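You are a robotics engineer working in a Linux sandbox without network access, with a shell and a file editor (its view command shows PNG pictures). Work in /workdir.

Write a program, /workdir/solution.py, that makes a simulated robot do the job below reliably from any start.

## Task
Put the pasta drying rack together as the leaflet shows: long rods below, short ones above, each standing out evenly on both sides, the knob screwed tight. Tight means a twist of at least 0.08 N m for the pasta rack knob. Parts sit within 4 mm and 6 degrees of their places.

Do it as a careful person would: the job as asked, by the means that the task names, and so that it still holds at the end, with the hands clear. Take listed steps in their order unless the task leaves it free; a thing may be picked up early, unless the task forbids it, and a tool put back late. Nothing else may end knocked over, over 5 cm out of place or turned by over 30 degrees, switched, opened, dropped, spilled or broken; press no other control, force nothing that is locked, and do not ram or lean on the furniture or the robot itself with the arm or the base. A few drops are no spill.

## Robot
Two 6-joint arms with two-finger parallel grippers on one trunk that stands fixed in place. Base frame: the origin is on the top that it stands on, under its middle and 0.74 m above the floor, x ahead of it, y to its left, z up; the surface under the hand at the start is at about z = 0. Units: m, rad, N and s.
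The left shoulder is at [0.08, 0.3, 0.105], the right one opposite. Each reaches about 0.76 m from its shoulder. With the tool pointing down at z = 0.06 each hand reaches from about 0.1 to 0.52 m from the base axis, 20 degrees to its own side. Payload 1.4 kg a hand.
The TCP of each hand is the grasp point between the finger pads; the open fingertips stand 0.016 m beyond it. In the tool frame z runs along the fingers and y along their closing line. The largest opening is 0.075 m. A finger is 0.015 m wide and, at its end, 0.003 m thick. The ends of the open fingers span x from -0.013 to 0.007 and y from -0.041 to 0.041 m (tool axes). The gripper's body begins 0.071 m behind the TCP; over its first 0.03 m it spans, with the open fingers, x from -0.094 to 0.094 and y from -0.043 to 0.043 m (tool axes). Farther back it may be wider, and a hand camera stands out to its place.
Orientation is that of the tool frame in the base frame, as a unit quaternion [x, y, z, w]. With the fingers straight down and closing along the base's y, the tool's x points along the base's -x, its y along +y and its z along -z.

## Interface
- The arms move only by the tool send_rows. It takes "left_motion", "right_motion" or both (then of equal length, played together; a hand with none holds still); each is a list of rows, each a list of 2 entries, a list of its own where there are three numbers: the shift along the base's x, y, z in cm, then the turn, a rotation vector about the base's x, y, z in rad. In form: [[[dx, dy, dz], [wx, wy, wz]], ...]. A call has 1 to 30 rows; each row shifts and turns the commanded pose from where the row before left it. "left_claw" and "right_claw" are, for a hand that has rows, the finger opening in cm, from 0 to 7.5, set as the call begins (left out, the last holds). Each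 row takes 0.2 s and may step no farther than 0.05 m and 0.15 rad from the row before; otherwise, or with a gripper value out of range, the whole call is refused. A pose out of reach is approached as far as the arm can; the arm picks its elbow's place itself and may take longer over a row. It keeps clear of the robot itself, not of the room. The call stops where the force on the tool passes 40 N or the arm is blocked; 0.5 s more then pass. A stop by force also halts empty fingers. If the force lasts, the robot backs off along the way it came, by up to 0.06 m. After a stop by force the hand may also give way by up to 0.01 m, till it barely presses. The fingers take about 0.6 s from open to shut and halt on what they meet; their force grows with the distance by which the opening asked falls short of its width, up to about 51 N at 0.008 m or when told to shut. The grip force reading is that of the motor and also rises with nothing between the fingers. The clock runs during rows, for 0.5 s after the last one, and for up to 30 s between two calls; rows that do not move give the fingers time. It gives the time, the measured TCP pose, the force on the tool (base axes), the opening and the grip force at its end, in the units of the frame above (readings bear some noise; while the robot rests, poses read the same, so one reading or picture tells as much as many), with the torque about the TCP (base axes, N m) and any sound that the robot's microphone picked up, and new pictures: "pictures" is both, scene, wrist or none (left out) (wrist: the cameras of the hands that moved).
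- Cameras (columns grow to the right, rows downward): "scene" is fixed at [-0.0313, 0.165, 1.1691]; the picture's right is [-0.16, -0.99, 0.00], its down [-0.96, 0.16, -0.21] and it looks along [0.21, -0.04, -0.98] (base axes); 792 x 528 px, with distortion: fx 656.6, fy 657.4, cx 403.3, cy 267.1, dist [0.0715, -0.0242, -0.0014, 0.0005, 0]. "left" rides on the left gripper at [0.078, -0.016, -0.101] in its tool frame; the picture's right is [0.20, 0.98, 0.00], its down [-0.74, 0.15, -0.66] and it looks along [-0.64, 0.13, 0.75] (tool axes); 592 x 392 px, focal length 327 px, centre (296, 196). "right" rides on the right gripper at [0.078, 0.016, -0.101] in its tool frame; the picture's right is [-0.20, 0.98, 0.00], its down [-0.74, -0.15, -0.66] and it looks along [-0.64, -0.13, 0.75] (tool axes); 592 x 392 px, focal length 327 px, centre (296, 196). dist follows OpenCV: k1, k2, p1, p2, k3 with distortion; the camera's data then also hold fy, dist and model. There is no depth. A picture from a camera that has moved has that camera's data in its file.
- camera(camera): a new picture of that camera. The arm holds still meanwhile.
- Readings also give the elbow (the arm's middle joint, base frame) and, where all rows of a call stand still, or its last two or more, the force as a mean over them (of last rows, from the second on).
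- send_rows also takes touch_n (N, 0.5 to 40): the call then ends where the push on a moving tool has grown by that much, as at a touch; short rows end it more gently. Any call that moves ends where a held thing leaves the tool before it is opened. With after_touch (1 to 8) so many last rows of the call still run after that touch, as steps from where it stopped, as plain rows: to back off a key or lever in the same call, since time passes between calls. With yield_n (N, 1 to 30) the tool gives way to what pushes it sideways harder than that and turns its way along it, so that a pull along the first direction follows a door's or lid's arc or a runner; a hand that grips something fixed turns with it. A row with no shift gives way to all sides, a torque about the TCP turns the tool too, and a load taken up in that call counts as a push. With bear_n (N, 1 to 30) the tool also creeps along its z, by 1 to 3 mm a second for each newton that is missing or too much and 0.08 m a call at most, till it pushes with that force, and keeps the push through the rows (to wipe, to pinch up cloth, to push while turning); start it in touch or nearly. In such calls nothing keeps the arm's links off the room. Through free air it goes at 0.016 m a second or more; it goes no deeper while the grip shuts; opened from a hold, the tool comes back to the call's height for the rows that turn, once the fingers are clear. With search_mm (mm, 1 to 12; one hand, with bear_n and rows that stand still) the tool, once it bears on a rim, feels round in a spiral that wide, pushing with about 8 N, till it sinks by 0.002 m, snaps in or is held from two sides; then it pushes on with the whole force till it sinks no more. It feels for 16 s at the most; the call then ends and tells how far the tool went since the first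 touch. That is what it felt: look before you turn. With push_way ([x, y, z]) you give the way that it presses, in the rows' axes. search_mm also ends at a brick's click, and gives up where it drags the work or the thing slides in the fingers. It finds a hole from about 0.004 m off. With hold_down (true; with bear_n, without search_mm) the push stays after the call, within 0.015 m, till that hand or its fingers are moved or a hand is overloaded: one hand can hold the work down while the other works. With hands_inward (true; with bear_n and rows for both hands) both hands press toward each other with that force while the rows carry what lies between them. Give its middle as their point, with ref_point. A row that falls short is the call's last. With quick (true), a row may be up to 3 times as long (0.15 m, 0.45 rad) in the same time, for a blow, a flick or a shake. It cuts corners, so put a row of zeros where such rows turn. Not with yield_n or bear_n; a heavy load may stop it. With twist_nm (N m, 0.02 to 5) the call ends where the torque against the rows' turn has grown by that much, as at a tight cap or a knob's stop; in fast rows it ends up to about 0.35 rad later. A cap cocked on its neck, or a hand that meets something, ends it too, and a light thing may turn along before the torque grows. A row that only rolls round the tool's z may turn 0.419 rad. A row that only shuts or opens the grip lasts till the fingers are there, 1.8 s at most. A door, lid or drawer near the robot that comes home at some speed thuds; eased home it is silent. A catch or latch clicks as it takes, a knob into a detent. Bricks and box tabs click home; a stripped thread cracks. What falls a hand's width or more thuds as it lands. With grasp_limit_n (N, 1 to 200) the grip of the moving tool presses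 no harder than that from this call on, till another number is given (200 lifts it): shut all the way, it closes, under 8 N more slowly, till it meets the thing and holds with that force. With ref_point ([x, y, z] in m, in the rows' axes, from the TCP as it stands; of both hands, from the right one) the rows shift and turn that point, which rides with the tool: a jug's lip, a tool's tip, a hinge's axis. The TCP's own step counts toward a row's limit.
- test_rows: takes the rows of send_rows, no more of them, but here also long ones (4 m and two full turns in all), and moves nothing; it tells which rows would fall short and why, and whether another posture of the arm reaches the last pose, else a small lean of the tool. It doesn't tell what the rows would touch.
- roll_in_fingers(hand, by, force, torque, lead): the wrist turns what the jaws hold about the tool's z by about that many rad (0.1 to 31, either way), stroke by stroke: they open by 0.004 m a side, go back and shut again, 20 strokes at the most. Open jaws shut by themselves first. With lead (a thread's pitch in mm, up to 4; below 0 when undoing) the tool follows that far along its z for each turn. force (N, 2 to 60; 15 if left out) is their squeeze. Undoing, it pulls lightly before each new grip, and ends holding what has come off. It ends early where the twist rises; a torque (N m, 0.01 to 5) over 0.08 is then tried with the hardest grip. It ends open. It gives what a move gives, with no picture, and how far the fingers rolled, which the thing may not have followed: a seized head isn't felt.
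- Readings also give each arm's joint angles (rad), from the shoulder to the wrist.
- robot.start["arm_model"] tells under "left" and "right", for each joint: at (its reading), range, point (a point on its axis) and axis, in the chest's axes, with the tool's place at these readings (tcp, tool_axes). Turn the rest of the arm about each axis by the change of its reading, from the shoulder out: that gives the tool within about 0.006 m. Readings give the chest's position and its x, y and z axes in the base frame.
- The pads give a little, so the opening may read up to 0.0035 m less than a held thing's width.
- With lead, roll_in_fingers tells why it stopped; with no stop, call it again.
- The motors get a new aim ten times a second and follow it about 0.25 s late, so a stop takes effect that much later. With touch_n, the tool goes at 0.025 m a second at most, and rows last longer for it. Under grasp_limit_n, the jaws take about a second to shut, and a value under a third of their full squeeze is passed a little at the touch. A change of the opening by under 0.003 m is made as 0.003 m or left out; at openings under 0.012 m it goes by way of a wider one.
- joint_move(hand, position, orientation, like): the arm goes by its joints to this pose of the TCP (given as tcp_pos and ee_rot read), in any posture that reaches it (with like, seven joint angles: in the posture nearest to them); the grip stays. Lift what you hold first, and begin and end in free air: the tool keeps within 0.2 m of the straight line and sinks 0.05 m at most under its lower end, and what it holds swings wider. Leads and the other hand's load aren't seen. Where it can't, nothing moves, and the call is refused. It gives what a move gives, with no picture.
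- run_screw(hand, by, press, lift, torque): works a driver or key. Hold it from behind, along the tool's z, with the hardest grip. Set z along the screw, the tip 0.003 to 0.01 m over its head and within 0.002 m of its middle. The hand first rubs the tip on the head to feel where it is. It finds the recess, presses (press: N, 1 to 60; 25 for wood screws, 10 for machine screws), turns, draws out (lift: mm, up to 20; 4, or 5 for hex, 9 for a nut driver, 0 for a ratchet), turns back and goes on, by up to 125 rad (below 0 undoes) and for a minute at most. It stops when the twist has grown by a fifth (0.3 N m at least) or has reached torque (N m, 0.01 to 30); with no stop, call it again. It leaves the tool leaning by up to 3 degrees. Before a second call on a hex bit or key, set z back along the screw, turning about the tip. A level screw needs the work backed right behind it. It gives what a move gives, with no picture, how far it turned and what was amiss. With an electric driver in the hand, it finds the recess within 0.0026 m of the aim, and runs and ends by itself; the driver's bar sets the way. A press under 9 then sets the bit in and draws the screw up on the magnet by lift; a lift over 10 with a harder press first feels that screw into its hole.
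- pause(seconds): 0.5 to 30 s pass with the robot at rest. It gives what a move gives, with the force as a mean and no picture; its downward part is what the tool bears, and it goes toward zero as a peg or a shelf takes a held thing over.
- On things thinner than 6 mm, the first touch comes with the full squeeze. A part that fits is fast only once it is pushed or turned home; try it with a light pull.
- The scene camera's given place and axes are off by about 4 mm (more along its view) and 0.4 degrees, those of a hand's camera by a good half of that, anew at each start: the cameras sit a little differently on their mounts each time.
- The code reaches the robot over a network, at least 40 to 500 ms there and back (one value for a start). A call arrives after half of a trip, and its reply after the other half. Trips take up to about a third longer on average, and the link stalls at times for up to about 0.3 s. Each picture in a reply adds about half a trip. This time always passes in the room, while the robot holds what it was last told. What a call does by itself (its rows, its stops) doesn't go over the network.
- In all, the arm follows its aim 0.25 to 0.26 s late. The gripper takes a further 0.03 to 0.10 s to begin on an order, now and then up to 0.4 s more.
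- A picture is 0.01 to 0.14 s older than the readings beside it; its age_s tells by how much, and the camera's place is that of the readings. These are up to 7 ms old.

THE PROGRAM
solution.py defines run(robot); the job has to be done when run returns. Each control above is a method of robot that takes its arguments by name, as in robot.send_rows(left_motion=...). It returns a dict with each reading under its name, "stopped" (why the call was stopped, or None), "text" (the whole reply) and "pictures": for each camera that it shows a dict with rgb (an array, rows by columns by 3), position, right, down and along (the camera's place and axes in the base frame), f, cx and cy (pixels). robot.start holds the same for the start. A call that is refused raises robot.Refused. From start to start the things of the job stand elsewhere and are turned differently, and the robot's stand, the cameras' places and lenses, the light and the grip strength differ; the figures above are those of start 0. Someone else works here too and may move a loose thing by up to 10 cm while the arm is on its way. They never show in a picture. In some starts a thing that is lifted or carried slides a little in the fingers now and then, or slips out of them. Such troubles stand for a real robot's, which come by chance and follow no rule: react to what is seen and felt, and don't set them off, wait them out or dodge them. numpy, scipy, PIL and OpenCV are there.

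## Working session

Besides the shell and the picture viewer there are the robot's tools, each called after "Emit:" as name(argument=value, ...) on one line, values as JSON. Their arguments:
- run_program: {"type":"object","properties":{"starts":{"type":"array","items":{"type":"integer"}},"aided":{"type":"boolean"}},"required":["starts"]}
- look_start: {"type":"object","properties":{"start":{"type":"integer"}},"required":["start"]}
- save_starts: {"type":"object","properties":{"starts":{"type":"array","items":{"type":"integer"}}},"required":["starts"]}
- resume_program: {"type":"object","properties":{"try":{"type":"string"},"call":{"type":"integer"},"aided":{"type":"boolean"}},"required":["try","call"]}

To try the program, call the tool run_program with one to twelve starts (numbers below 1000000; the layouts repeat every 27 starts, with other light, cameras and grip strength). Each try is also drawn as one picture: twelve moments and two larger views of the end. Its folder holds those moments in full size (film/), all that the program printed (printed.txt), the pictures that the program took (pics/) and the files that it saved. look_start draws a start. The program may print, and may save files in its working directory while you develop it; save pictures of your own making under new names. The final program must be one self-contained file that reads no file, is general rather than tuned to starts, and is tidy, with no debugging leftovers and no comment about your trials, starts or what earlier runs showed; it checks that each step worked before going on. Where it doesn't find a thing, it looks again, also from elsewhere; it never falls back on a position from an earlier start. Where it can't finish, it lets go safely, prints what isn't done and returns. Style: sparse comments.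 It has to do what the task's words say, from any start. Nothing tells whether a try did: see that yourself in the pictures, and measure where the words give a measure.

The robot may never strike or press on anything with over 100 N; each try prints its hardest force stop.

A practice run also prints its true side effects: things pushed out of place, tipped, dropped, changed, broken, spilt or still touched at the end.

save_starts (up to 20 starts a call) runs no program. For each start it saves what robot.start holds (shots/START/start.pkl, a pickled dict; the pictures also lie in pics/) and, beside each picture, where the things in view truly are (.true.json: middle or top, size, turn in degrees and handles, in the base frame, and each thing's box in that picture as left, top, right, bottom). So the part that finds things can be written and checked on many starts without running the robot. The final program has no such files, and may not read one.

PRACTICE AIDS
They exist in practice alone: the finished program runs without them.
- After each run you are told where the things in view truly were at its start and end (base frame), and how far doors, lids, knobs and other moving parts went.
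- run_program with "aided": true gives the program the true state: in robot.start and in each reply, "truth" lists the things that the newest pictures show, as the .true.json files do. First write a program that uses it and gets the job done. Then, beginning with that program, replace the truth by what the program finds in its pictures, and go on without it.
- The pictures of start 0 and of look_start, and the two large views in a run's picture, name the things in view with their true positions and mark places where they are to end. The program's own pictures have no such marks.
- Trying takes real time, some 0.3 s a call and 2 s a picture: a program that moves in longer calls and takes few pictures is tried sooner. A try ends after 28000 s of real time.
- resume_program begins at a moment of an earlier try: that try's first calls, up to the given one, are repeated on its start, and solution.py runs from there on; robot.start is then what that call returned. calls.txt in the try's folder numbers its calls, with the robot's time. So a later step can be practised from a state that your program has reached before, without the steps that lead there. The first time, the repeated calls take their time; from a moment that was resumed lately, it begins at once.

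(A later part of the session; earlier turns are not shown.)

```bash
cd /workdir && cat dev/src/a*.py dev/src/b*.py
```

```text
"""Assembles the pasta drying rack: post into the foot, seven rods from the bottom up, knob on top.

The arms' readings are some degrees off, so the program keeps one Gaussian belief over the arms' errors and the
parts' poses and refines it by fitting the parts' outlines to the edges in every picture.
"""
import itertools
from collections import namedtuple
from contextlib import suppress
from functools import cache

import cv2
import numpy as np
from scipy.linalg import block_diag
from scipy.ndimage import minimum_filter1d
from scipy.spatial.transform import Rotation

MM = 1e-3
DEG = np.pi / 180
EX, EY, EZ = np.eye(3)
X, Y, Z = range(3)
norm = np.linalg.norm


class Setback(Exception):
    """A step did not work out; it may be tried again."""


class Shortfall(Setback):
    """The robot kept an arm from going all the way."""


class Defeat(Exception):
    """A step has been tried often enough."""


# ---------------------------------------------------------------- geometry (poses are 4 x 4, or stacks of them)

def spin(vector):
    return Rotation.from_rotvec(vector).as_matrix() if np.ndim(vector) > 1 else cv2.Rodrigues(np.array(vector, float))[0]


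def spin_of(T):
    return Rotation.from_matrix(T[..., :3, :3]).as_rotvec()


def frame(R, p=np.zeros(3)):
    T = np.zeros(np.broadcast_shapes(R.shape[:-2], np.shape(p)[:-1]) + (4, 4))
    T[..., :3, :3], T[..., :3, 3], T[..., 3, 3] = R, p, 1
    return T


def shift(p):
    return frame(np.eye(3), p)


def slide(axis, distance):
    return shift(np.multiply.outer(distance, np.eye(3)[axis]))


def turn(axis, angle):
    T = shift(np.zeros(np.shape(angle) + (3,)))
    i, j = (axis + 1) % 3, (axis + 2) % 3
    T[..., i, i] = T[..., j, j] = np.cos(angle)
    T[..., j, i], T[..., i, j] = np.sin(angle), -np.sin(angle)
    return T


def about(point, T):
    return shift(point) @ T @ shift(-point)


def inverse(T):
    R = T[..., :3, :3].swapaxes(-1, -2)
    return frame(R, -(R @ T[..., :3, 3:])[..., 0])


def carry(T, points):
    return np.asarray(points) @ T[..., :3, :3].swapaxes(-1, -2) + (T[..., None, :3, 3] if np.ndim(points) > 1 else T[..., :3, 3])


def unit(v):
    return v / (norm(v, axis=-1, keepdims=True) + 1e-12)


def wrap(angle, period=2 * np.pi):
    return (angle + period / 2) % period - period / 2


def ramp(x, zero, one):
    return np.clip((x - zero) / (one - zero), 0, 1)


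def bearing(v):
    return np.arctan2(v[..., 1], v[..., 0])


def swing(a, b):
    """The shortest rotation vector that takes direction a to b."""
    axis = np.cross(a, b)
    return unit(axis) * np.arctan2(norm(axis, axis=-1), np.sum(a * b, -1))[..., None]


def gap(A, B):
    trace = np.sum(A[..., :3, :3] * B[..., :3, :3], (-1, -2))
    return norm((B - A)[..., :3, 3], axis=-1), np.arccos(np.clip((trace - 1) / 2, -1, 1))


def line(A, B):
    far, wide = gap(A, B)
    t = np.linspace(0, 1, int(far / 0.005 + wide / 0.03) + 2)[:, None]
    return frame(spin(spin_of(B @ inverse(A)) * t) @ A[:3, :3], A[:3, 3] + (B - A)[:3, 3] * t)


# ---------------------------------------------------------------- kinematics

SIDES = {'left': 1, 'right': -1}
UPPER_ARM, FOREARM, FOREARM_BEND, WRIST_LINK = 0.264, np.hypot(0.06, 0.245), np.arctan2(0.06, 0.245), 0.074
JOINT_AXES = [Z, Y, Y, Y, X, Z]
LINKS = shift([(0.02, 0, 0), (0, 0, UPPER_ARM), (-0.06, 0, 0.245), (0, 0, WRIST_LINK), (0, 0, 0), (0.044, 0, 0.1663)])
JOINT_LOW = np.array([-2.5, -1.5359, 0.035, -1.5359, -1.5359, -2.059])
JOINT_HIGH = np.array([2.5, 2.059, 3.054, 1.5359, 1.5359, 2.059])
LINK_WEIGHT = np.array([0, 14, 10, 4.5, 4, 6])


def shoulder(side):
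    return np.array([0.06, 0.3 * side, 0.105])


def chain(side, q):
    """The poses of the six links and of the tool."""
    poses, T = [], shift(shoulder(side))
    for i, axis in enumerate(JOINT_AXES):
        poses.append(T @ turn(axis, q[..., i]))
        T = poses[-1] @ LINKS[i]
    return np.array(poses + [T])


def joints_for(side, T):
    w = carry(T, -LINKS[5, :3, 3]) - shoulder(side)
    M = turn(Z, -bearing(w)) @ T
    pitch = np.arctan2(M[..., 0, 2], M[..., 2, 2]) % (2 * np.pi)
    out, up = norm(w[..., :2], axis=-1) - 0.02 - WRIST_LINK * np.sin(pitch), w[..., 2] - WRIST_LINK * np.cos(pitch)
    bend = np.arccos(np.clip((out ** 2 + up ** 2 - UPPER_ARM ** 2 - FOREARM ** 2) / (2 * UPPER_ARM * FOREARM), -1, 1))
    lift = np.arctan2(out, up) - np.arctan2(FOREARM * np.sin(bend), UPPER_ARM + FOREARM * np.cos(bend))
    elbow = bend + FOREARM_BEND
    return np.stack([bearing(w), lift, elbow, pitch - lift - elbow, -np.arcsin(np.clip(M[..., 1, 2], -1, 1)),
                     np.arctan2(M[..., 1, 0], M[..., 1, 1])], -1)


def joint_room(q):
    """How far the posture is from the joints' ends, a stretched arm, a folded wrist and a wrist over the shoulder."""
    low = np.maximum(JOINT_LOW, [-1.7, -1.3, FOREARM_BEND + 0.2, -2, -1.42, -3])
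    high = np.minimum(JOINT_HIGH, [1.7, 2, 2.85, 2, 1.42, 3])
    pitches = np.cumsum(q[..., 1:4], -1) - [0, FOREARM_BEND, 0]
    out = np.sin(pitches) @ [UPPER_ARM, FOREARM, WRIST_LINK]
    return np.min([np.minimum(q - low, high - q).min(-1), 4 * (out - 0.03), pitches[..., 2] - 0.4], 0)


def screws(side, q):
    """The tool's world twist for each joint, as columns."""
    links = chain(side, q)[:6]
    axes = links[range(6), :3, JOINT_AXES]
    return np.vstack([np.cross(links[:, :3, 3], axes).T, axes.T])


def weight_torques(side, q):
    links = chain(side, q)
    points, axes = links[:6, :3, 3], links[range(6), :3, JOINT_AXES]
    centres = (points + np.vstack([points[1:], carry(links[5], [0.02, 0, 0.16])])) / 2
    moment = np.cumsum((LINK_WEIGHT[:, None] * centres)[::-1], 0)[::-1]
    lever = moment - np.cumsum(LINK_WEIGHT[::-1])[::-1, None] * points
    return axes[:, 1] * lever[:, 0] - axes[:, 0] * lever[:, 1]


def read_joints(name, reply):
    """The joint angles in a reply, sharpened by its reading of the tool's pose."""
    side = SIDES[name]
    q = (reply[name + '_joint angles'] - np.pi / 2 * np.eye(7)[5])[[0, 1, 3, 4, 5, 6]] * [-side, 1, 1, 1, -side, -side]
    T = chain(side, q)[6]
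    off = inverse(T) @ frame(Rotation.from_quat(reply[name + '_ee_rot']).as_matrix(), reply[name + '_tcp_pos'])
    trust = np.array([8, 8, 8, 0.8, 0.8, 0.8])
    J = trust[:, None] * np.linalg.solve(twists(T), screws(side, q))
    return q + np.linalg.solve(J.T @ J + np.eye(6), J.T @ (trust * np.r_[off[:3, 3], spin_of(off)]))


def camera_mount(side):
    along, right = unit(np.array([-0.6431, 0.1332 * side, 0.7542])), unit(np.array([0.1332 * side, 0.6431, 0]))
    return frame(np.array([right, np.cross(along, right), along]).T, (0.078, -0.0161 * side, -0.1008))


# ---------------------------------------------------------------- the parts' shapes, each about its own z

FOOT_RADIUS, FOOT_HEIGHT = 0.085, 0.03
SOCKET = (0.012, 0.008)
POST_FLAT, POST_LENGTH, TENON_LENGTH, STUD_LENGTH = 0.017, 0.235, 0.021, 0.014
THREAD_DEPTH = 0.008  # the knob slides so far down the stud before it has to be turned
HOLE_RADIUS = 0.0062
HOLES = [slide(Z, 0.0552 + 0.027 * i) @ turn(Z, 45 * i * DEG) @ turn(Y, np.pi / 2) for i in range(7)]
ROD_RADIUS, LONG, SHORT = 0.006, 0.30, 0.22
REST_HEIGHT, REST_PITCH = 0.018, 0.046
KNOB_RADIUS, KNOB_WAIST = 0.016, 0.017
KNOB_HEAD = [(0.0118, 0.005), (0.0158, 0.01), (0.0159, 0.024), (0.0112, 0.0307)]
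KNOB_NECK = [(0.0129, 0), (0.0118, 0.005)]
ALL_ROUND = turn(Z, np.arange(0, 360, 15) * DEG)
OUTLINE, HOLE_RIM, CREASE = range(3)


def ring(radius, z, n=48, phase=0.0):
    a = phase + np.arange(n) * 2 * np.pi / n
    return np.c_[radius * np.cos(a), radius * np.sin(a), np.full(n, z)]


def lathe(profile, n=48, phase=0.0):
    return np.vstack([ring(r, z, n, phase) for r, z in profile])


def on_axis(*heights):
    return np.outer(heights, EZ)


def rectangle(a, b, z):
    return np.array([[a, b, z], [-a, b, z], [-a, -b, z], [a, -b, z]])


def lattice(*values):
    return np.array(list(itertools.product(*values)), float)


def loop(corners, kind):
    return corners, np.roll(corners, -1, 0), kind


def weighted(*groups):
    return np.vstack([np.c_[points, np.full(len(points), w / len(points))] for points, w in groups])


def box_distance(points, low, high):
    return norm(points - np.clip(points, low, high), axis=-1)


class Shape:
    """What a part looks like and how it can be held.

    solids: corners of its convex pieces. probes: places that show (+) or don't show (-) its colour.
    restings, yaws: how it can lie on the table. symmetries: turns that change nothing.
    holds: poses of a hand on it, of which only the firm ones do for fitting it. jaws: the opening before and in a hold.
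    """

    restings, yaws, symmetries, firm = [np.eye(4)], [0], turn(Z, np.array([0, np.pi])), True

    def __init__(self, colour, solids, probes, width=0.0, weight=0.0):
        self.colour, self.solids, self.probes, self.width, self.weight = colour, solids, probes, width, weight
        self.jaws = width + 0.026, 0
        self.drums = [(norm(s[:, :2], axis=1).max(), s[:, 2].min(), s[:, 2].max()) for s in solids]
        self.middle = solids[0].mean(0)
        self.balls = np.array([[0, 0, z, r] for r, low, high in self.drums
                               for z in np.linspace(low + 0.6 * r, high - 0.6 * r, int((high - low) / 0.018) + 1)])

    def marks(self, eye):
        """Edges on the first solid's faces, as seen from eye."""
        return []

    def distance(self, points):
        flat = np.stack([norm(points[..., :2], axis=-1), points[..., 2]], -1)
        return np.min([box_distance(flat, (0, low), (r, high)) for r, low, high in self.drums], 0)

    def lying(self, height):
        return slide(Z, height) @ turn(Y, np.pi / 2) @ shift(-self.middle)

    def set_holds(self, places, leans, depths, cost, rolls=(0,)):
        """Holds across the axis: at places along it (mm), leaning (degrees), with the axis so far beyond the TCP (mm)."""
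        place, lean, depth, roll, flip = (lattice(places, leans, depths, rolls, (0, 180)) * [MM, DEG, MM, DEG, DEG]).T
        holds = slide(Z, place) @ turn(Z, roll) @ turn(Y, np.pi / 2 + lean) @ turn(Z, flip) @ slide(Z, -depth)
        fits = (self.distance(carry(holds, HAND_BALLS[:, :3])) - HAND_BALLS[:, 3]).min(1) > 0.004
        self.holds, self.costs = holds[fits], (cost(place, lean) + 40 * (depth - depth.min()))[fits]


class Foot(Shape):
    def __init__(self):
        body = lathe([(FOOT_RADIUS, 0), (FOOT_RADIUS, FOOT_HEIGHT - 0.005), (FOOT_RADIUS - 0.005, FOOT_HEIGHT)], 96)
        probes = weighted((lathe([(r, FOOT_HEIGHT) for r in (0.04, 0.062, 0.072, 0.079)], 12), 1),
                          (lathe([(r, 0.018) for r in (0.091, 0.1)], 12), -0.7))
        super().__init__('wood', [body], probes)
        lean = np.array([-15, 0, 15]) * DEG
        self.holds = slide(Z, FOOT_HEIGHT) @ turn(Y, np.pi - lean) @ shift([0.003, 0, -0.006])  # fingertips in the socket
        self.costs, self.jaws = abs(lean), (0, 0.007)

    def marks(self, eye):
        return [loop(rectangle(*SOCKET, FOOT_HEIGHT), HOLE_RIM)]


class Post(Shape):
    def __init__(self):
        corner = POST_FLAT / np.cos(np.pi / 8)
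        body = lathe([(corner, 0), (corner, POST_LENGTH)], 8, np.pi / 8)
        tenon = np.vstack([rectangle(*SOCKET, 0), rectangle(*SOCKET, -TENON_LENGTH)])
        along = np.linspace(0, POST_LENGTH - 0.005, 10)
        probes = weighted((lathe([(0.011, z) for z in along], 4), 1), (lathe([(0.032, z) for z in along], 8), -0.7),
                          (on_axis(-TENON_LENGTH - 0.01, POST_LENGTH + 0.012), -0.15))
        super().__init__('wood', [body, tenon], probes, 2 * POST_FLAT, 1.4)
        self.drums.append((0.003, POST_LENGTH, POST_LENGTH + STUD_LENGTH))
        self.restings, self.yaws = self.lying(POST_FLAT) @ turn(Z, np.arange(4) * np.pi / 4), np.arange(0, 360, 6) * DEG
        self.set_holds((115, 145, 175, 210), (-25, 0, 12, 28, 42), (3, 9), rolls=range(0, 180, 15),
                       cost=lambda place, lean: 3 * (place - 0.115) + 0.1 * abs(lean))
        self.firm = abs(wrap(bearing(self.holds[:, :3, 1]), np.pi / 4)) < DEG

    def lookalikes(self, T):
        return [T @ about(self.middle, turn(X, end) @ turn(Z, roll * np.pi / 4)) for end in (0, np.pi) for roll in range(4)]

    def marks(self, eye):
        def faces(i):
            return eye[0] * np.cos(i * np.pi / 4) + eye[1] * np.sin(i * np.pi / 4) - POST_FLAT

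        edges = []
        for (i, hole), side in itertools.product(enumerate(HOLES), (1, -1)):
            if faces(i + 2 - 2 * side) > 0.3 * norm(eye - hole[:3, 3]):
                edges.append(loop(carry(hole, ring(HOLE_RADIUS, side * POST_FLAT, 24)), HOLE_RIM))
        for i in range(8):
            if min(faces(i), faces(i + 1)) > 0.3 * norm(eye[:2]):
                edges.append((self.solids[0][[i]], self.solids[0][[i + 8]], CREASE))
        return edges


class Rod(Shape):
    def __init__(self, length):
        self.half = h = length / 2
        body = lathe([(0.0035, -h), (ROD_RADIUS, 0.004 - h), (ROD_RADIUS, h - 0.004), (0.0035, h)], 24)
        along = np.linspace(0.004 - h, h - 0.004, 16)
        probes = weighted((on_axis(*along), 1), (lathe([(0.015, z) for z in along[::3]], 4), -0.6),
                          (on_axis(*(s * (h + d) for s in (1, -1) for d in (0.005, 0.015, 0.03))), -0.5))
        super().__init__('rod', [body], probes, 2 * ROD_RADIUS, 0.8 * length)
        self.restings, self.yaws = [self.lying(ROD_RADIUS)], np.arange(0, 180, 3) * DEG
        self.symmetries = np.concatenate([ALL_ROUND, ALL_ROUND @ turn(X, np.pi)])
        self.set_holds(-np.linspace(48, h / MM - 16, 5), (-42, -28, -14, 0, 14, 28, 42), (3, 11),
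                       cost=lambda place, lean: 0.5 * abs(place) + 0.2 * abs(lean))

    def lookalikes(self, T):
        return [T]


class Knob(Shape):
    def __init__(self):
        rays = unit(np.delete(lattice(*[(-1, 0, 1)] * 3), 13, 0))
        probes = weighted((0.012 * rays + KNOB_WAIST * EZ, 1.1), (0.027 * rays + KNOB_WAIST * EZ, -0.8))
        super().__init__('red', [lathe(KNOB_HEAD, 32), lathe(KNOB_NECK, 32)], probes, 2 * KNOB_RADIUS, 0.2)
        self.restings, self.symmetries = [np.eye(4), self.lying(KNOB_RADIUS)], ALL_ROUND
        self.set_holds([KNOB_WAIST / MM], (5, 15, 25, 35, 45, 47, 52, 60, 75, 90), [1], cost=lambda place, lean: 0 * lean)

    def lookalikes(self, T):
        turns = [np.eye(4), turn(X, np.pi), *ALL_ROUND[::2] @ turn(Y, np.pi / 2)]
        return [shift(carry(T, self.middle)) @ R @ shift(-self.middle) for R in turns]


class Leaflet:
    """A board that leans back along x from its lower edge."""

    colour, drums, middle = 'paper', [], np.zeros(3)
    restings, yaws = [np.eye(4)], np.arange(-44, 45, 4) * DEG
    board = turn(Y, 35 * DEG)
    solids = [carry(board, lattice([0], [-0.21, 0.21], [0, 0.325]))]
    across = np.linspace(-0.2, 0.2, 11)
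    probes = weighted((carry(board, lattice([0], across, [0.012, 0.03, 0.07, 0.12, 0.2, 0.3])), 0.7),
                      (carry(board, lattice([0], [-0.2, 0.2], [0.015, 0.04, 0.07, 0.1])), 0.3),
                      (carry(board, lattice([0], [-0.25, -0.222, 0.222, 0.25], [0.015, 0.04, 0.07])), -0.3),
                      (lattice([-0.01, -0.03, -0.06], across, [0]), -0.7))

    def distance(self, points):
        return box_distance(carry(inverse(self.board), points), (0, -0.21, 0), (0.2, 0.21, 0.325)) - 0.006


class Rest:
    """The bars that a row of rods lies on. It is found by those rods; they point along x, the second over the origin."""

    colour, drums, middle = 'rod', [], np.zeros(3)
    restings, yaws = [np.eye(4)], np.arange(0, 180, 3) * DEG

    def __init__(self, length, count):
        rod, self.span, self.sides = Rod(length), 0.3 * length, np.array([-1.5, count - 1.5]) * REST_PITCH
        self.seats = slide(Y, (np.arange(count) - 1) * REST_PITCH) @ rod.lying(REST_HEIGHT)
        self.probes = np.vstack(place_balls(self.seats, rod.probes)) / [1, 1, 1, count]
        self.solids = [lattice([-self.span - 0.01, self.span + 0.01], self.sides, [0, REST_HEIGHT])]

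    def distance(self, points):
        folded = np.where([True, False, False], abs(points), points)
        bars = box_distance(folded, (self.span - 0.008, self.sides[0], 0), (self.span + 0.008, self.sides[1], REST_HEIGHT))
        return np.minimum(bars, box_distance(folded - EY * self.sides.mean(), (0, -0.009, 0), (self.span, 0.009, 0.0045)))


def hits_drum(eye, points, drum, margin):
    """Whether the sight lines from eye to the points pass through a cylinder about z."""
    radius, low, high = drum
    d = points - eye
    a, b = np.sum(d[..., :2] ** 2, -1) + 1e-12, np.sum((d * eye)[..., :2], -1)
    square = b * b - a * (np.sum(eye[..., :2] ** 2, -1) - (radius + margin) ** 2)
    root = np.sqrt(np.maximum(square, 0))
    ends = [(z - eye[..., 2]) / (d[..., 2] + 1e-12) for z in (low - margin, high + margin)]
    enter, leave = np.maximum((-b - root) / a, np.minimum(*ends)), np.minimum((-b + root) / a, np.maximum(*ends))
    return (square > 0) & (np.maximum(enter, 0) < np.minimum(leave, 1))


# ---------------------------------------------------------------- the robot's shape

FINGER = np.array([[8, 0, 17], [-8.3, 0.1, 10.8], [6.4, 2.7, 15.1], [4.2, 0.3, -4.3], [8.6, 7.3, -13.7],
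                   [2.7, 3.1, -52.6], [-70.6, 2.9, -63.1], [7.7, 27.6, -59.3], [-14, 24, -78], [-16, 0, -74.4]]) * MM
SLIDER = lattice([-14], [-37, 22], [-55, -80]) * MM
RAIL = lattice([-14], [-46, 46], [-59, -80]) * MM
OPEN = 0.075

# Balls (x, y, z, radius) that wrap a finger, the hand and, by their number in the chain, the links.
FINGER_BALLS = np.array([[3, 2, 11, 5], [-5, 2, 8, 5], [-4, 3, -4, 9], [-1, 6, -21, 10], [-21, 4, -22, 10],
                         [-4, 11, -44, 14], [-28, 7, -42, 12], [-48, 4, -49, 9]]) * MM
HAND_BALLS = np.vstack([lattice([-12, -44, -76], [-28, 28], [-77], [21]),
                        [[84, 0, -108, 28], [45, 0, -112, 16], [12, 0, -115, 14]]]) * MM
LINK_BALLS = [(5, np.array([[0, 0, 48, 34], [0, 0, 0, 37]]) * MM),
              (3, np.array([[-62, 0, 74, 42], [0, 0, 0, 46]]) * MM),
              (2, np.array([[-60, 0, z, 38] for z in (195, 145, 95, 45)]) * MM),
              (1, np.array([[0, 0, 264, 55], [0, 0, 200, 43], [0, 0, 140, 43], [0, 0, 75, 43], [0, 0, 0, 56]]) * MM),
              (0, np.array([[0, 0, -65, 54]]) * MM)]
FINGER_END, HAND_END, WRIST_END, FOREARM_END, ARM_END = 16, 25, 29, 33, 39
NO_BALLS = np.zeros((0, 4))
ARM_COLUMN = np.array([[0, 0, -65, 54], [15, 0, 0, 60], [0, 0, 70, 70], [0, 0, 140, 85], [20, 0, 220, 110], [40, 0, 330, 140]]) * MM
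MAST = np.array([[0, 0, 30, 56], [0, 0, 70, 40], *([-z / 10, 0, z, 30] for z in range(110, 800, 40))]) * MM
BODY = np.vstack([MAST, lattice([60], [-370, -230, 230, 370], [30], [53]) * MM])


def gripper_solids(opening):
    finger = FINGER + EY * opening / 2
    return [piece * [1, s, 1] for piece in (finger[:7], finger[4:]) for s in (1, -1)] + [SLIDER + EY * opening / 2, RAIL]


def place_balls(T, balls):
    centres = carry(T, balls[..., :3])
    return np.concatenate([centres, np.broadcast_to(balls[..., 3:], centres[..., :1].shape)], -1)


def ball_gaps(a, b):
    """For each ball of a, the gap to the nearest of b."""
    p, q = a[..., :3], b[..., :3].swapaxes(-1, -2)
    apart = np.sum(p * p, -1, keepdims=True) + np.sum(q * q, -2, keepdims=True) - 2 * p @ q
    return (np.sqrt(abs(apart)) - b[..., None, :, 3]).min(-1, initial=1.0) - a[..., 3]


def arm_balls(links, opening):
    finger = FINGER_BALLS + [0, opening / 2, 0, 0]
    hand = np.vstack([finger, finger * [1, -1, 1, 1], HAND_BALLS])
    return np.concatenate([place_balls(links[i], balls) for i, balls in [(6, hand)] + LINK_BALLS], -2)
```

```bash
cd /workdir && cat dev/src/c*.py dev/src/e*.py
```

```text
# ---------------------------------------------------------------- belief

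def spread(move, rotate):
    """Covariance of a pose from standard deviations in mm and degrees."""
    return np.diag(np.r_[np.ones(3) * move * MM, np.ones(3) * rotate * DEG] ** 2)


def nudge(x):
    return frame(spin(x[..., 3:]), x[..., :3])


def twists(T):
    """World twists for small shifts and turns of T in its own axes."""
    R = T[:3, :3]
    return np.block([[R, np.cross(T[:3, 3], R.T).T], [np.zeros((3, 3)), R]])


def level_doubt(T, shape, move, rotate):
    """A spread in the world's axes about the shape's middle, expressed in the axes of its pose T."""
    B = twists(inverse(T) @ shift(carry(T, shape.middle)))
    return B @ spread(np.array(move), np.array(rotate)) @ B.T


class Belief:
    def __init__(self):
        self.x, self.P, self.things = np.zeros(0), np.zeros((0, 0)), []

    @property
    def state(self):
        return self.x.copy(), self.P.copy(), [(thing.parent, thing.local) for thing in self.things]

    @state.setter
    def state(self, state):
        self.x, self.P = state[0].copy(), state[1].copy()
        for thing, place in zip(self.things, state[2]):
            thing.parent, thing.local = place

    def add(self, covariance, mean=0.0):
        n = len(self.x)
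        self.x, self.P = np.r_[self.x, np.ones(len(covariance)) * mean], block_diag(self.P, covariance)
        return slice(n, len(self.x))

    def mix(self, slot, A, covariance):
        self.x[slot] = A @ self.x[slot]
        self.P[slot] = A @ self.P[slot]
        self.P[:, slot] = self.P[:, slot] @ A.T
        self.P[slot, slot] += covariance


class Thing:
    """A pose that rides on a parent: an arm, another thing or (None) the table."""

    def __init__(self, belief, name, shape=None):
        self.belief, self.name, self.shape = belief, name, shape
        self.slot = belief.add(spread(0, 0))
        self.parent = self.local = None
        belief.things.append(self)

    @property
    def known(self):
        return self.local is not None

    @property
    def pose(self):
        T = self.local @ nudge(self.belief.x[self.slot])
        return self.parent.pose @ T if self.parent else T

    def jacobian(self):
        J = self.parent.jacobian() if self.parent else np.zeros((6, len(self.belief.x)))
        J[:, self.slot] = twists(self.pose)
        return J

    def put(self, T, doubt, parent=None):
        """Sets the world pose, with a doubt in the thing's own axes."""
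        self.parent, self.local = parent, inverse(parent.pose) @ T if parent else T
        self.belief.mix(self.slot, np.zeros((6, 6)), doubt)

    def attach(self, parent, doubt):
        """Lets the thing ride on another parent from where it is."""
        T, P = self.pose, self.belief.P
        A = np.linalg.solve(twists(T), self.jacobian() - (parent.jacobian() if parent else 0))
        self.parent, self.local, self.belief.x[self.slot] = parent, inverse(parent.pose) @ T if parent else T, 0
        P[self.slot] = A @ P
        P[:, self.slot] = P @ A.T
        P[self.slot, self.slot] += doubt

    def loosen(self, doubt):
        self.belief.P[self.slot, self.slot] += doubt

    def displace(self, change):
        """Changes the pose in the thing's own axes."""
        self.local = self.local @ nudge(self.belief.x[self.slot]) @ change
        self.belief.x[self.slot] = 0
        self.belief.mix(self.slot, twists(inverse(change)), spread(0, 0))

    def ground(self):
        """Takes it that the thing rests on the table, if it nearly seems to."""
        T, middle, belief = self.pose, self.shape.middle, self.belief
        resting = max((R @ S for R in self.shape.restings for S in self.shape.symmetries), key=lambda R: R[2, :3] @ T[2, :3])
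        off = np.r_[(carry(resting, middle) - carry(T, middle))[2], swing(T[:3, :3] @ resting[2, :3], EZ)[:2]]
        J = np.linalg.solve(twists(shift(carry(T, middle))), self.jacobian())[2:5]
        trust = np.linalg.inv(J @ belief.P @ J.T + spread(0.7, 0.3)[2:5, 2:5])
        if off @ trust @ off < 25:
            gain = belief.P @ J.T @ trust
            belief.x, belief.P = belief.x + gain @ off, belief.P - gain @ J @ belief.P

    def seen_from(self, other):
        return inverse(other.pose) @ self.pose

    def doubt_from(self, other, point=np.zeros(3)):
        """Standard deviations, along its own axes, of a point of the thing relative to another thing."""
        J = np.linalg.solve(twists(self.pose @ shift(point)), self.jacobian() - other.jacobian())[:3]
        return np.sqrt(np.diag(J @ self.belief.P @ J.T))


class Linkage:
    """An arm's true posture: its reading plus, for each joint, an offset, sag, backlash and what is left as play.

    The arm's base is a little off too, in such a way that the offsets do not shift the hand where it starts.
    """

    ERROR_MEAN = np.array([[0, -0.15, 0.3, 0, 0, 0], [0, 0.06, 0, 0.28, 0, 0.1], [0, 0.1, 0, 0.07, 0.15, 0.45],
                           [-0.11, 0, 0, 0, 0, 0]]) * DEG
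    ERROR_DOUBT = np.array([[0.4, 0.6, 0.5, 3, 1.6, 2.2], [0, 0.03, 0.03, 0.12, 0.15, 0.2], [0, 0.08, 0, 0.06, 0.06, 0.12],
                            [0.05, 0.02, 0.02, 0.03, 0.04, 0.05]]) * DEG
    PLAY = np.array([0.07, 0.05, 0.04, 0.08, 0.09, 0.18]) * DEG

    def __init__(self, belief, name, q):
        self.belief, self.name, self.side = belief, name, SIDES[name]
        self.read, self.trail, self.opening = q, np.zeros(6), OPEN
        self.terms = self.error_terms(q, self.trail)
        self.pivot = chain(self.side, q)[6][:3, 3]
        mix = np.eye(30)
        mix[24:27, :6] = -(twists(shift(-self.pivot)) @ screws(self.side, q))[:3]
        doubt = block_diag(np.diag(self.ERROR_DOUBT.ravel() ** 2), spread(1.6, [0.4, 0.55, 0.1]))
        mean = np.r_[self.ERROR_MEAN.ravel(), -1.8 * MM, 0, 0, -0.2 * DEG * self.side, -0.95 * DEG, 0]
        first = belief.add(mix @ doubt @ mix.T, mix @ mean).start
        self.errors, self.footing = slice(first, first + 24), slice(first + 24, first + 30)
        self.play = belief.add(np.diag(self.PLAY ** 2))
        self.camera = Thing(belief, name)
        self.camera.put(self.pose @ camera_mount(self.side), spread(2.3, 0.25), self)

    def error_terms(self, q, trail):
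        torque = weight_torques(self.side, q)
        return np.array([np.ones(6), torque, np.tanh(torque / 0.05), trail])

    def take_reading(self, q):
        keep = np.exp(-abs(q - self.read) / 0.02)
        self.belief.mix(self.play, np.diag(keep), np.diag((1 - keep ** 2) * self.PLAY ** 2))
        self.read, self.trail = q, np.clip(self.trail + (q - self.read) / 0.003, -1, 1)
        self.terms = self.error_terms(q, self.trail)

    def error(self, terms):
        return np.sum(terms * self.belief.x[self.errors].reshape(-1, 6), 0)

    @property
    def base(self):
        return about(self.pivot, nudge(self.belief.x[self.footing]))

    @property
    def joints(self):
        return self.read + self.error(self.terms) + self.belief.x[self.play]

    @property
    def pose(self):
        return self.links(self.joints)[6]

    def links(self, q):
        return self.base @ chain(self.side, q)

    def posture(self, T):
        return joints_for(self.side, inverse(self.base) @ T)

    def reading_for(self, q):
        """What the joints will read when they truly stand at q."""
        near = np.exp(-abs(q - self.joints) / 0.05)
        terms = self.error_terms(q - self.error(self.terms), self.trail * near)
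        return q - self.error(terms) - self.belief.x[self.play] * near

    def jacobian(self):
        J = np.zeros((6, len(self.belief.x)))
        J[:, self.play] = twists(self.base) @ screws(self.side, self.joints)
        J[:, self.errors] = np.hstack([J[:, self.play] * t for t in self.terms])
        J[:, self.footing] = twists(self.base @ shift(self.pivot))
        return J


# ---------------------------------------------------------------- moving one arm

class Arm(Linkage):
    """Postures and poses given to an arm are true ones; it works out the readings and leads them past friction."""

    FRICTION = np.array([5.7, 5.5, 9, 11, 10, 7.4]) * 1e-3
    LOAD_FRICTION = np.array([0, 1.1, 0, 0, 0, 0]) * 1e-3
    DROOP = np.array([0, 0.4, 0.3, 0, 0, 0]) * 1e-3
    STIFFNESS = np.array([80, 80, 80, 20, 20, 20])

    def __init__(self, cell, name):
        super().__init__(cell.belief, name, read_joints(name, cell.robot.start))
        self.cell, self.held, self.busy, self.claim = cell, None, False, NO_BALLS
        self.note(cell.robot.start)
        self.aim, self.aim_doubt = chain(self.side, self.read)[6], 1

    def note(self, reply):
        self.take_reading(read_joints(self.name, reply))
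        self.opening = reply[self.name + '_gripper_width']

    def load(self):
        """Balls round what the hand holds, in the tool's axes."""
        return place_balls(self.held.seen_from(self), self.held.shape.balls) if self.held else NO_BALLS

    def balls(self, q=None, opening=None, load=NO_BALLS):
        links = self.links(self.joints if q is None else q)
        return np.concatenate([arm_balls(links, self.opening if opening is None else opening), place_balls(links[6], load)], -2)

    def room(self, T):
        return joint_room(self.posture(T) - self.error(self.terms)) / 0.2 - 0.15

    def holding(self, T):
        """The pose of the hand that puts what it holds at T."""
        return T @ inverse(self.held.seen_from(self))

    def doubt_hold(self, move, pivot):
        """Allows for the held thing having slid along the pads (mm) and pivoted between them (degrees)."""
        B = twists(inverse(self.held.seen_from(self)))
        self.held.loosen(B @ spread(move * np.array([1, 0.4, 1]), pivot * np.array([0.3, 1, 0.3])) @ B.T)

    def lost_hold(self):
        return self.held is not None and self.opening < self.held.shape.width - 0.007

    def send(self, aims, opening=None):
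        rows = []
        for aim in aims:
            row = np.array([(aim - self.aim)[:3, 3] * 100, spin_of(aim @ inverse(self.aim))])
            pieces = int(max(norm(row[0]) / 4.9, norm(row[1]) / 0.148)) + 1
            rows += [(row / pieces).tolist()] * pieces
            self.aim = aim
        claw = {} if opening is None else {self.name + '_claw': opening * 100}
        for i in range(0, len(rows), 30):
            try:
                reply = self.cell.robot.send_rows(**{self.name + '_motion': rows[i:i + 30]}, **claw)
                trouble = reply['stopped'] or 'out of reach' * ('out of reach' in reply['text'])
                for arm in self.cell.arms:
                    arm.note(reply)
            except self.cell.robot.Refused as refusal:
                trouble = f'refused, {refusal}'
            if trouble:
                self.aim, self.aim_doubt = chain(self.side, self.read)[6], 20
                raise (Shortfall if trouble == 'out of reach' else Setback)(f'the {self.name} arm stopped: {trouble}')
            if self.lost_hold():
                raise Setback(f'the {self.held.name} has left the fingers')

    def set_jaws(self, opening):
        self.send([self.aim] * 3, opening)

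    def aim_for(self, q, way, press=0):
        """The aim that brings the joints to q when they come the given way (+1, -1, or 0 to rest), pressing down (N)."""
        torque, T = weight_torques(self.side, q), chain(self.side, q)[6]
        point = carry(T @ self.held.local, self.held.shape.middle) if self.held else T[:3, 3]
        lift = (self.held.shape.weight if self.held else 0) - press
        lead = ((self.FRICTION + self.LOAD_FRICTION * abs(torque)) * way - self.DROOP * torque
                + np.r_[EZ, np.cross(point, EZ)] @ screws(self.side, q) * lift / self.STIFFNESS)
        return chain(self.side, np.clip(self.reading_for(q) + lead, JOINT_LOW + 0.005, JOINT_HIGH - 0.005))[6]

    def learn(self, T, drift=0.1):
        """Takes a part of what a free move missed pose T by as an error in the record of the robot's aim."""
        self.aim_doubt = gain = (self.aim_doubt + drift) / (self.aim_doubt + drift + 1)
        off = inverse(T) @ self.pose
        self.aim = self.aim @ nudge(gain * np.r_[off[:3, 3].clip(-0.008, 0.008), spin_of(off).clip(-0.03, 0.03)])

    def drive(self, path, pace=1.0, opening=None, press=0):
        """Follows a dense path of postures, easing in and out."""
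        path = np.vstack([self.joints, path])
        tools = chain(self.side, path)[6]
        far, wide = gap(tools[:-1], tools[1:])
        time = np.r_[0, np.cumsum(np.max([far / 0.04, wide / 0.13, abs(np.diff(path, axis=0)).max(1) / 0.15], 0) / pace + 1e-9)]
        steps = np.cumsum(np.r_[0.3, 0.7, np.ones(int(time[-1])), 0.7, 0.3, 0.1])
        stops = np.array([np.interp(steps / steps[-1] * time[-1], time, joint) for joint in path.T]).T
        aims, way = [], np.zeros(6)
        for i, (before, q) in enumerate(zip(np.vstack([path[0], stops]), stops)):
            way = np.clip(way + (q - before) / 0.002, -1, 1)
            aims.append(self.aim_for(q, way, min(press, 6 * (i + 1))))
        self.send(aims + [aims[-1]] * (3 if press > 6 else 1) + [self.aim_for(path[-1], 0)], opening)

    def follow(self, poses, pace=0.5, **options):
        path = self.posture(poses)
        if joint_room(path).min() < -0.08:
            raise Setback(f'the {self.name} arm cannot go that way')
        self.drive(path, pace, **options)

    def glide(self, T, pace=0.5, **options):
        self.follow(line(self.pose, T), pace, **options)

    def settle(self, T, within, onward, point=np.zeros(3), tries=6):
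        """Comes at pose T again and again, each joint from the same side, until a point of the hand is on its line."""
        goal = self.posture(T)
        run_up = goal - self.posture(shift(-0.005 * onward) @ T)
        way = np.where(run_up < -0.001, -1, 1)
        run_up = way * np.clip(abs(run_up), 0.008, 0.04)
        for _ in range(tries):
            off = carry(self.pose, point) - carry(T, point)
            if norm(off - 0.7 * (off @ onward) * onward) < within and gap(self.pose, T)[1] < 0.015:
                break
            if gap(self.pose, T)[0] > 0.004 or gap(self.pose, T)[1] > 0.03:
                self.glide(T, 0.3)
            else:
                self.send([self.aim_for(goal - run_up, -way)] * 2
                          + [self.aim_for(goal - run_up * s, way) for s in (0.8, 0.4, 0.1, 0, 0)] + [self.aim_for(goal, 0.5 * way)])
            self.learn(T, 0.6)
```

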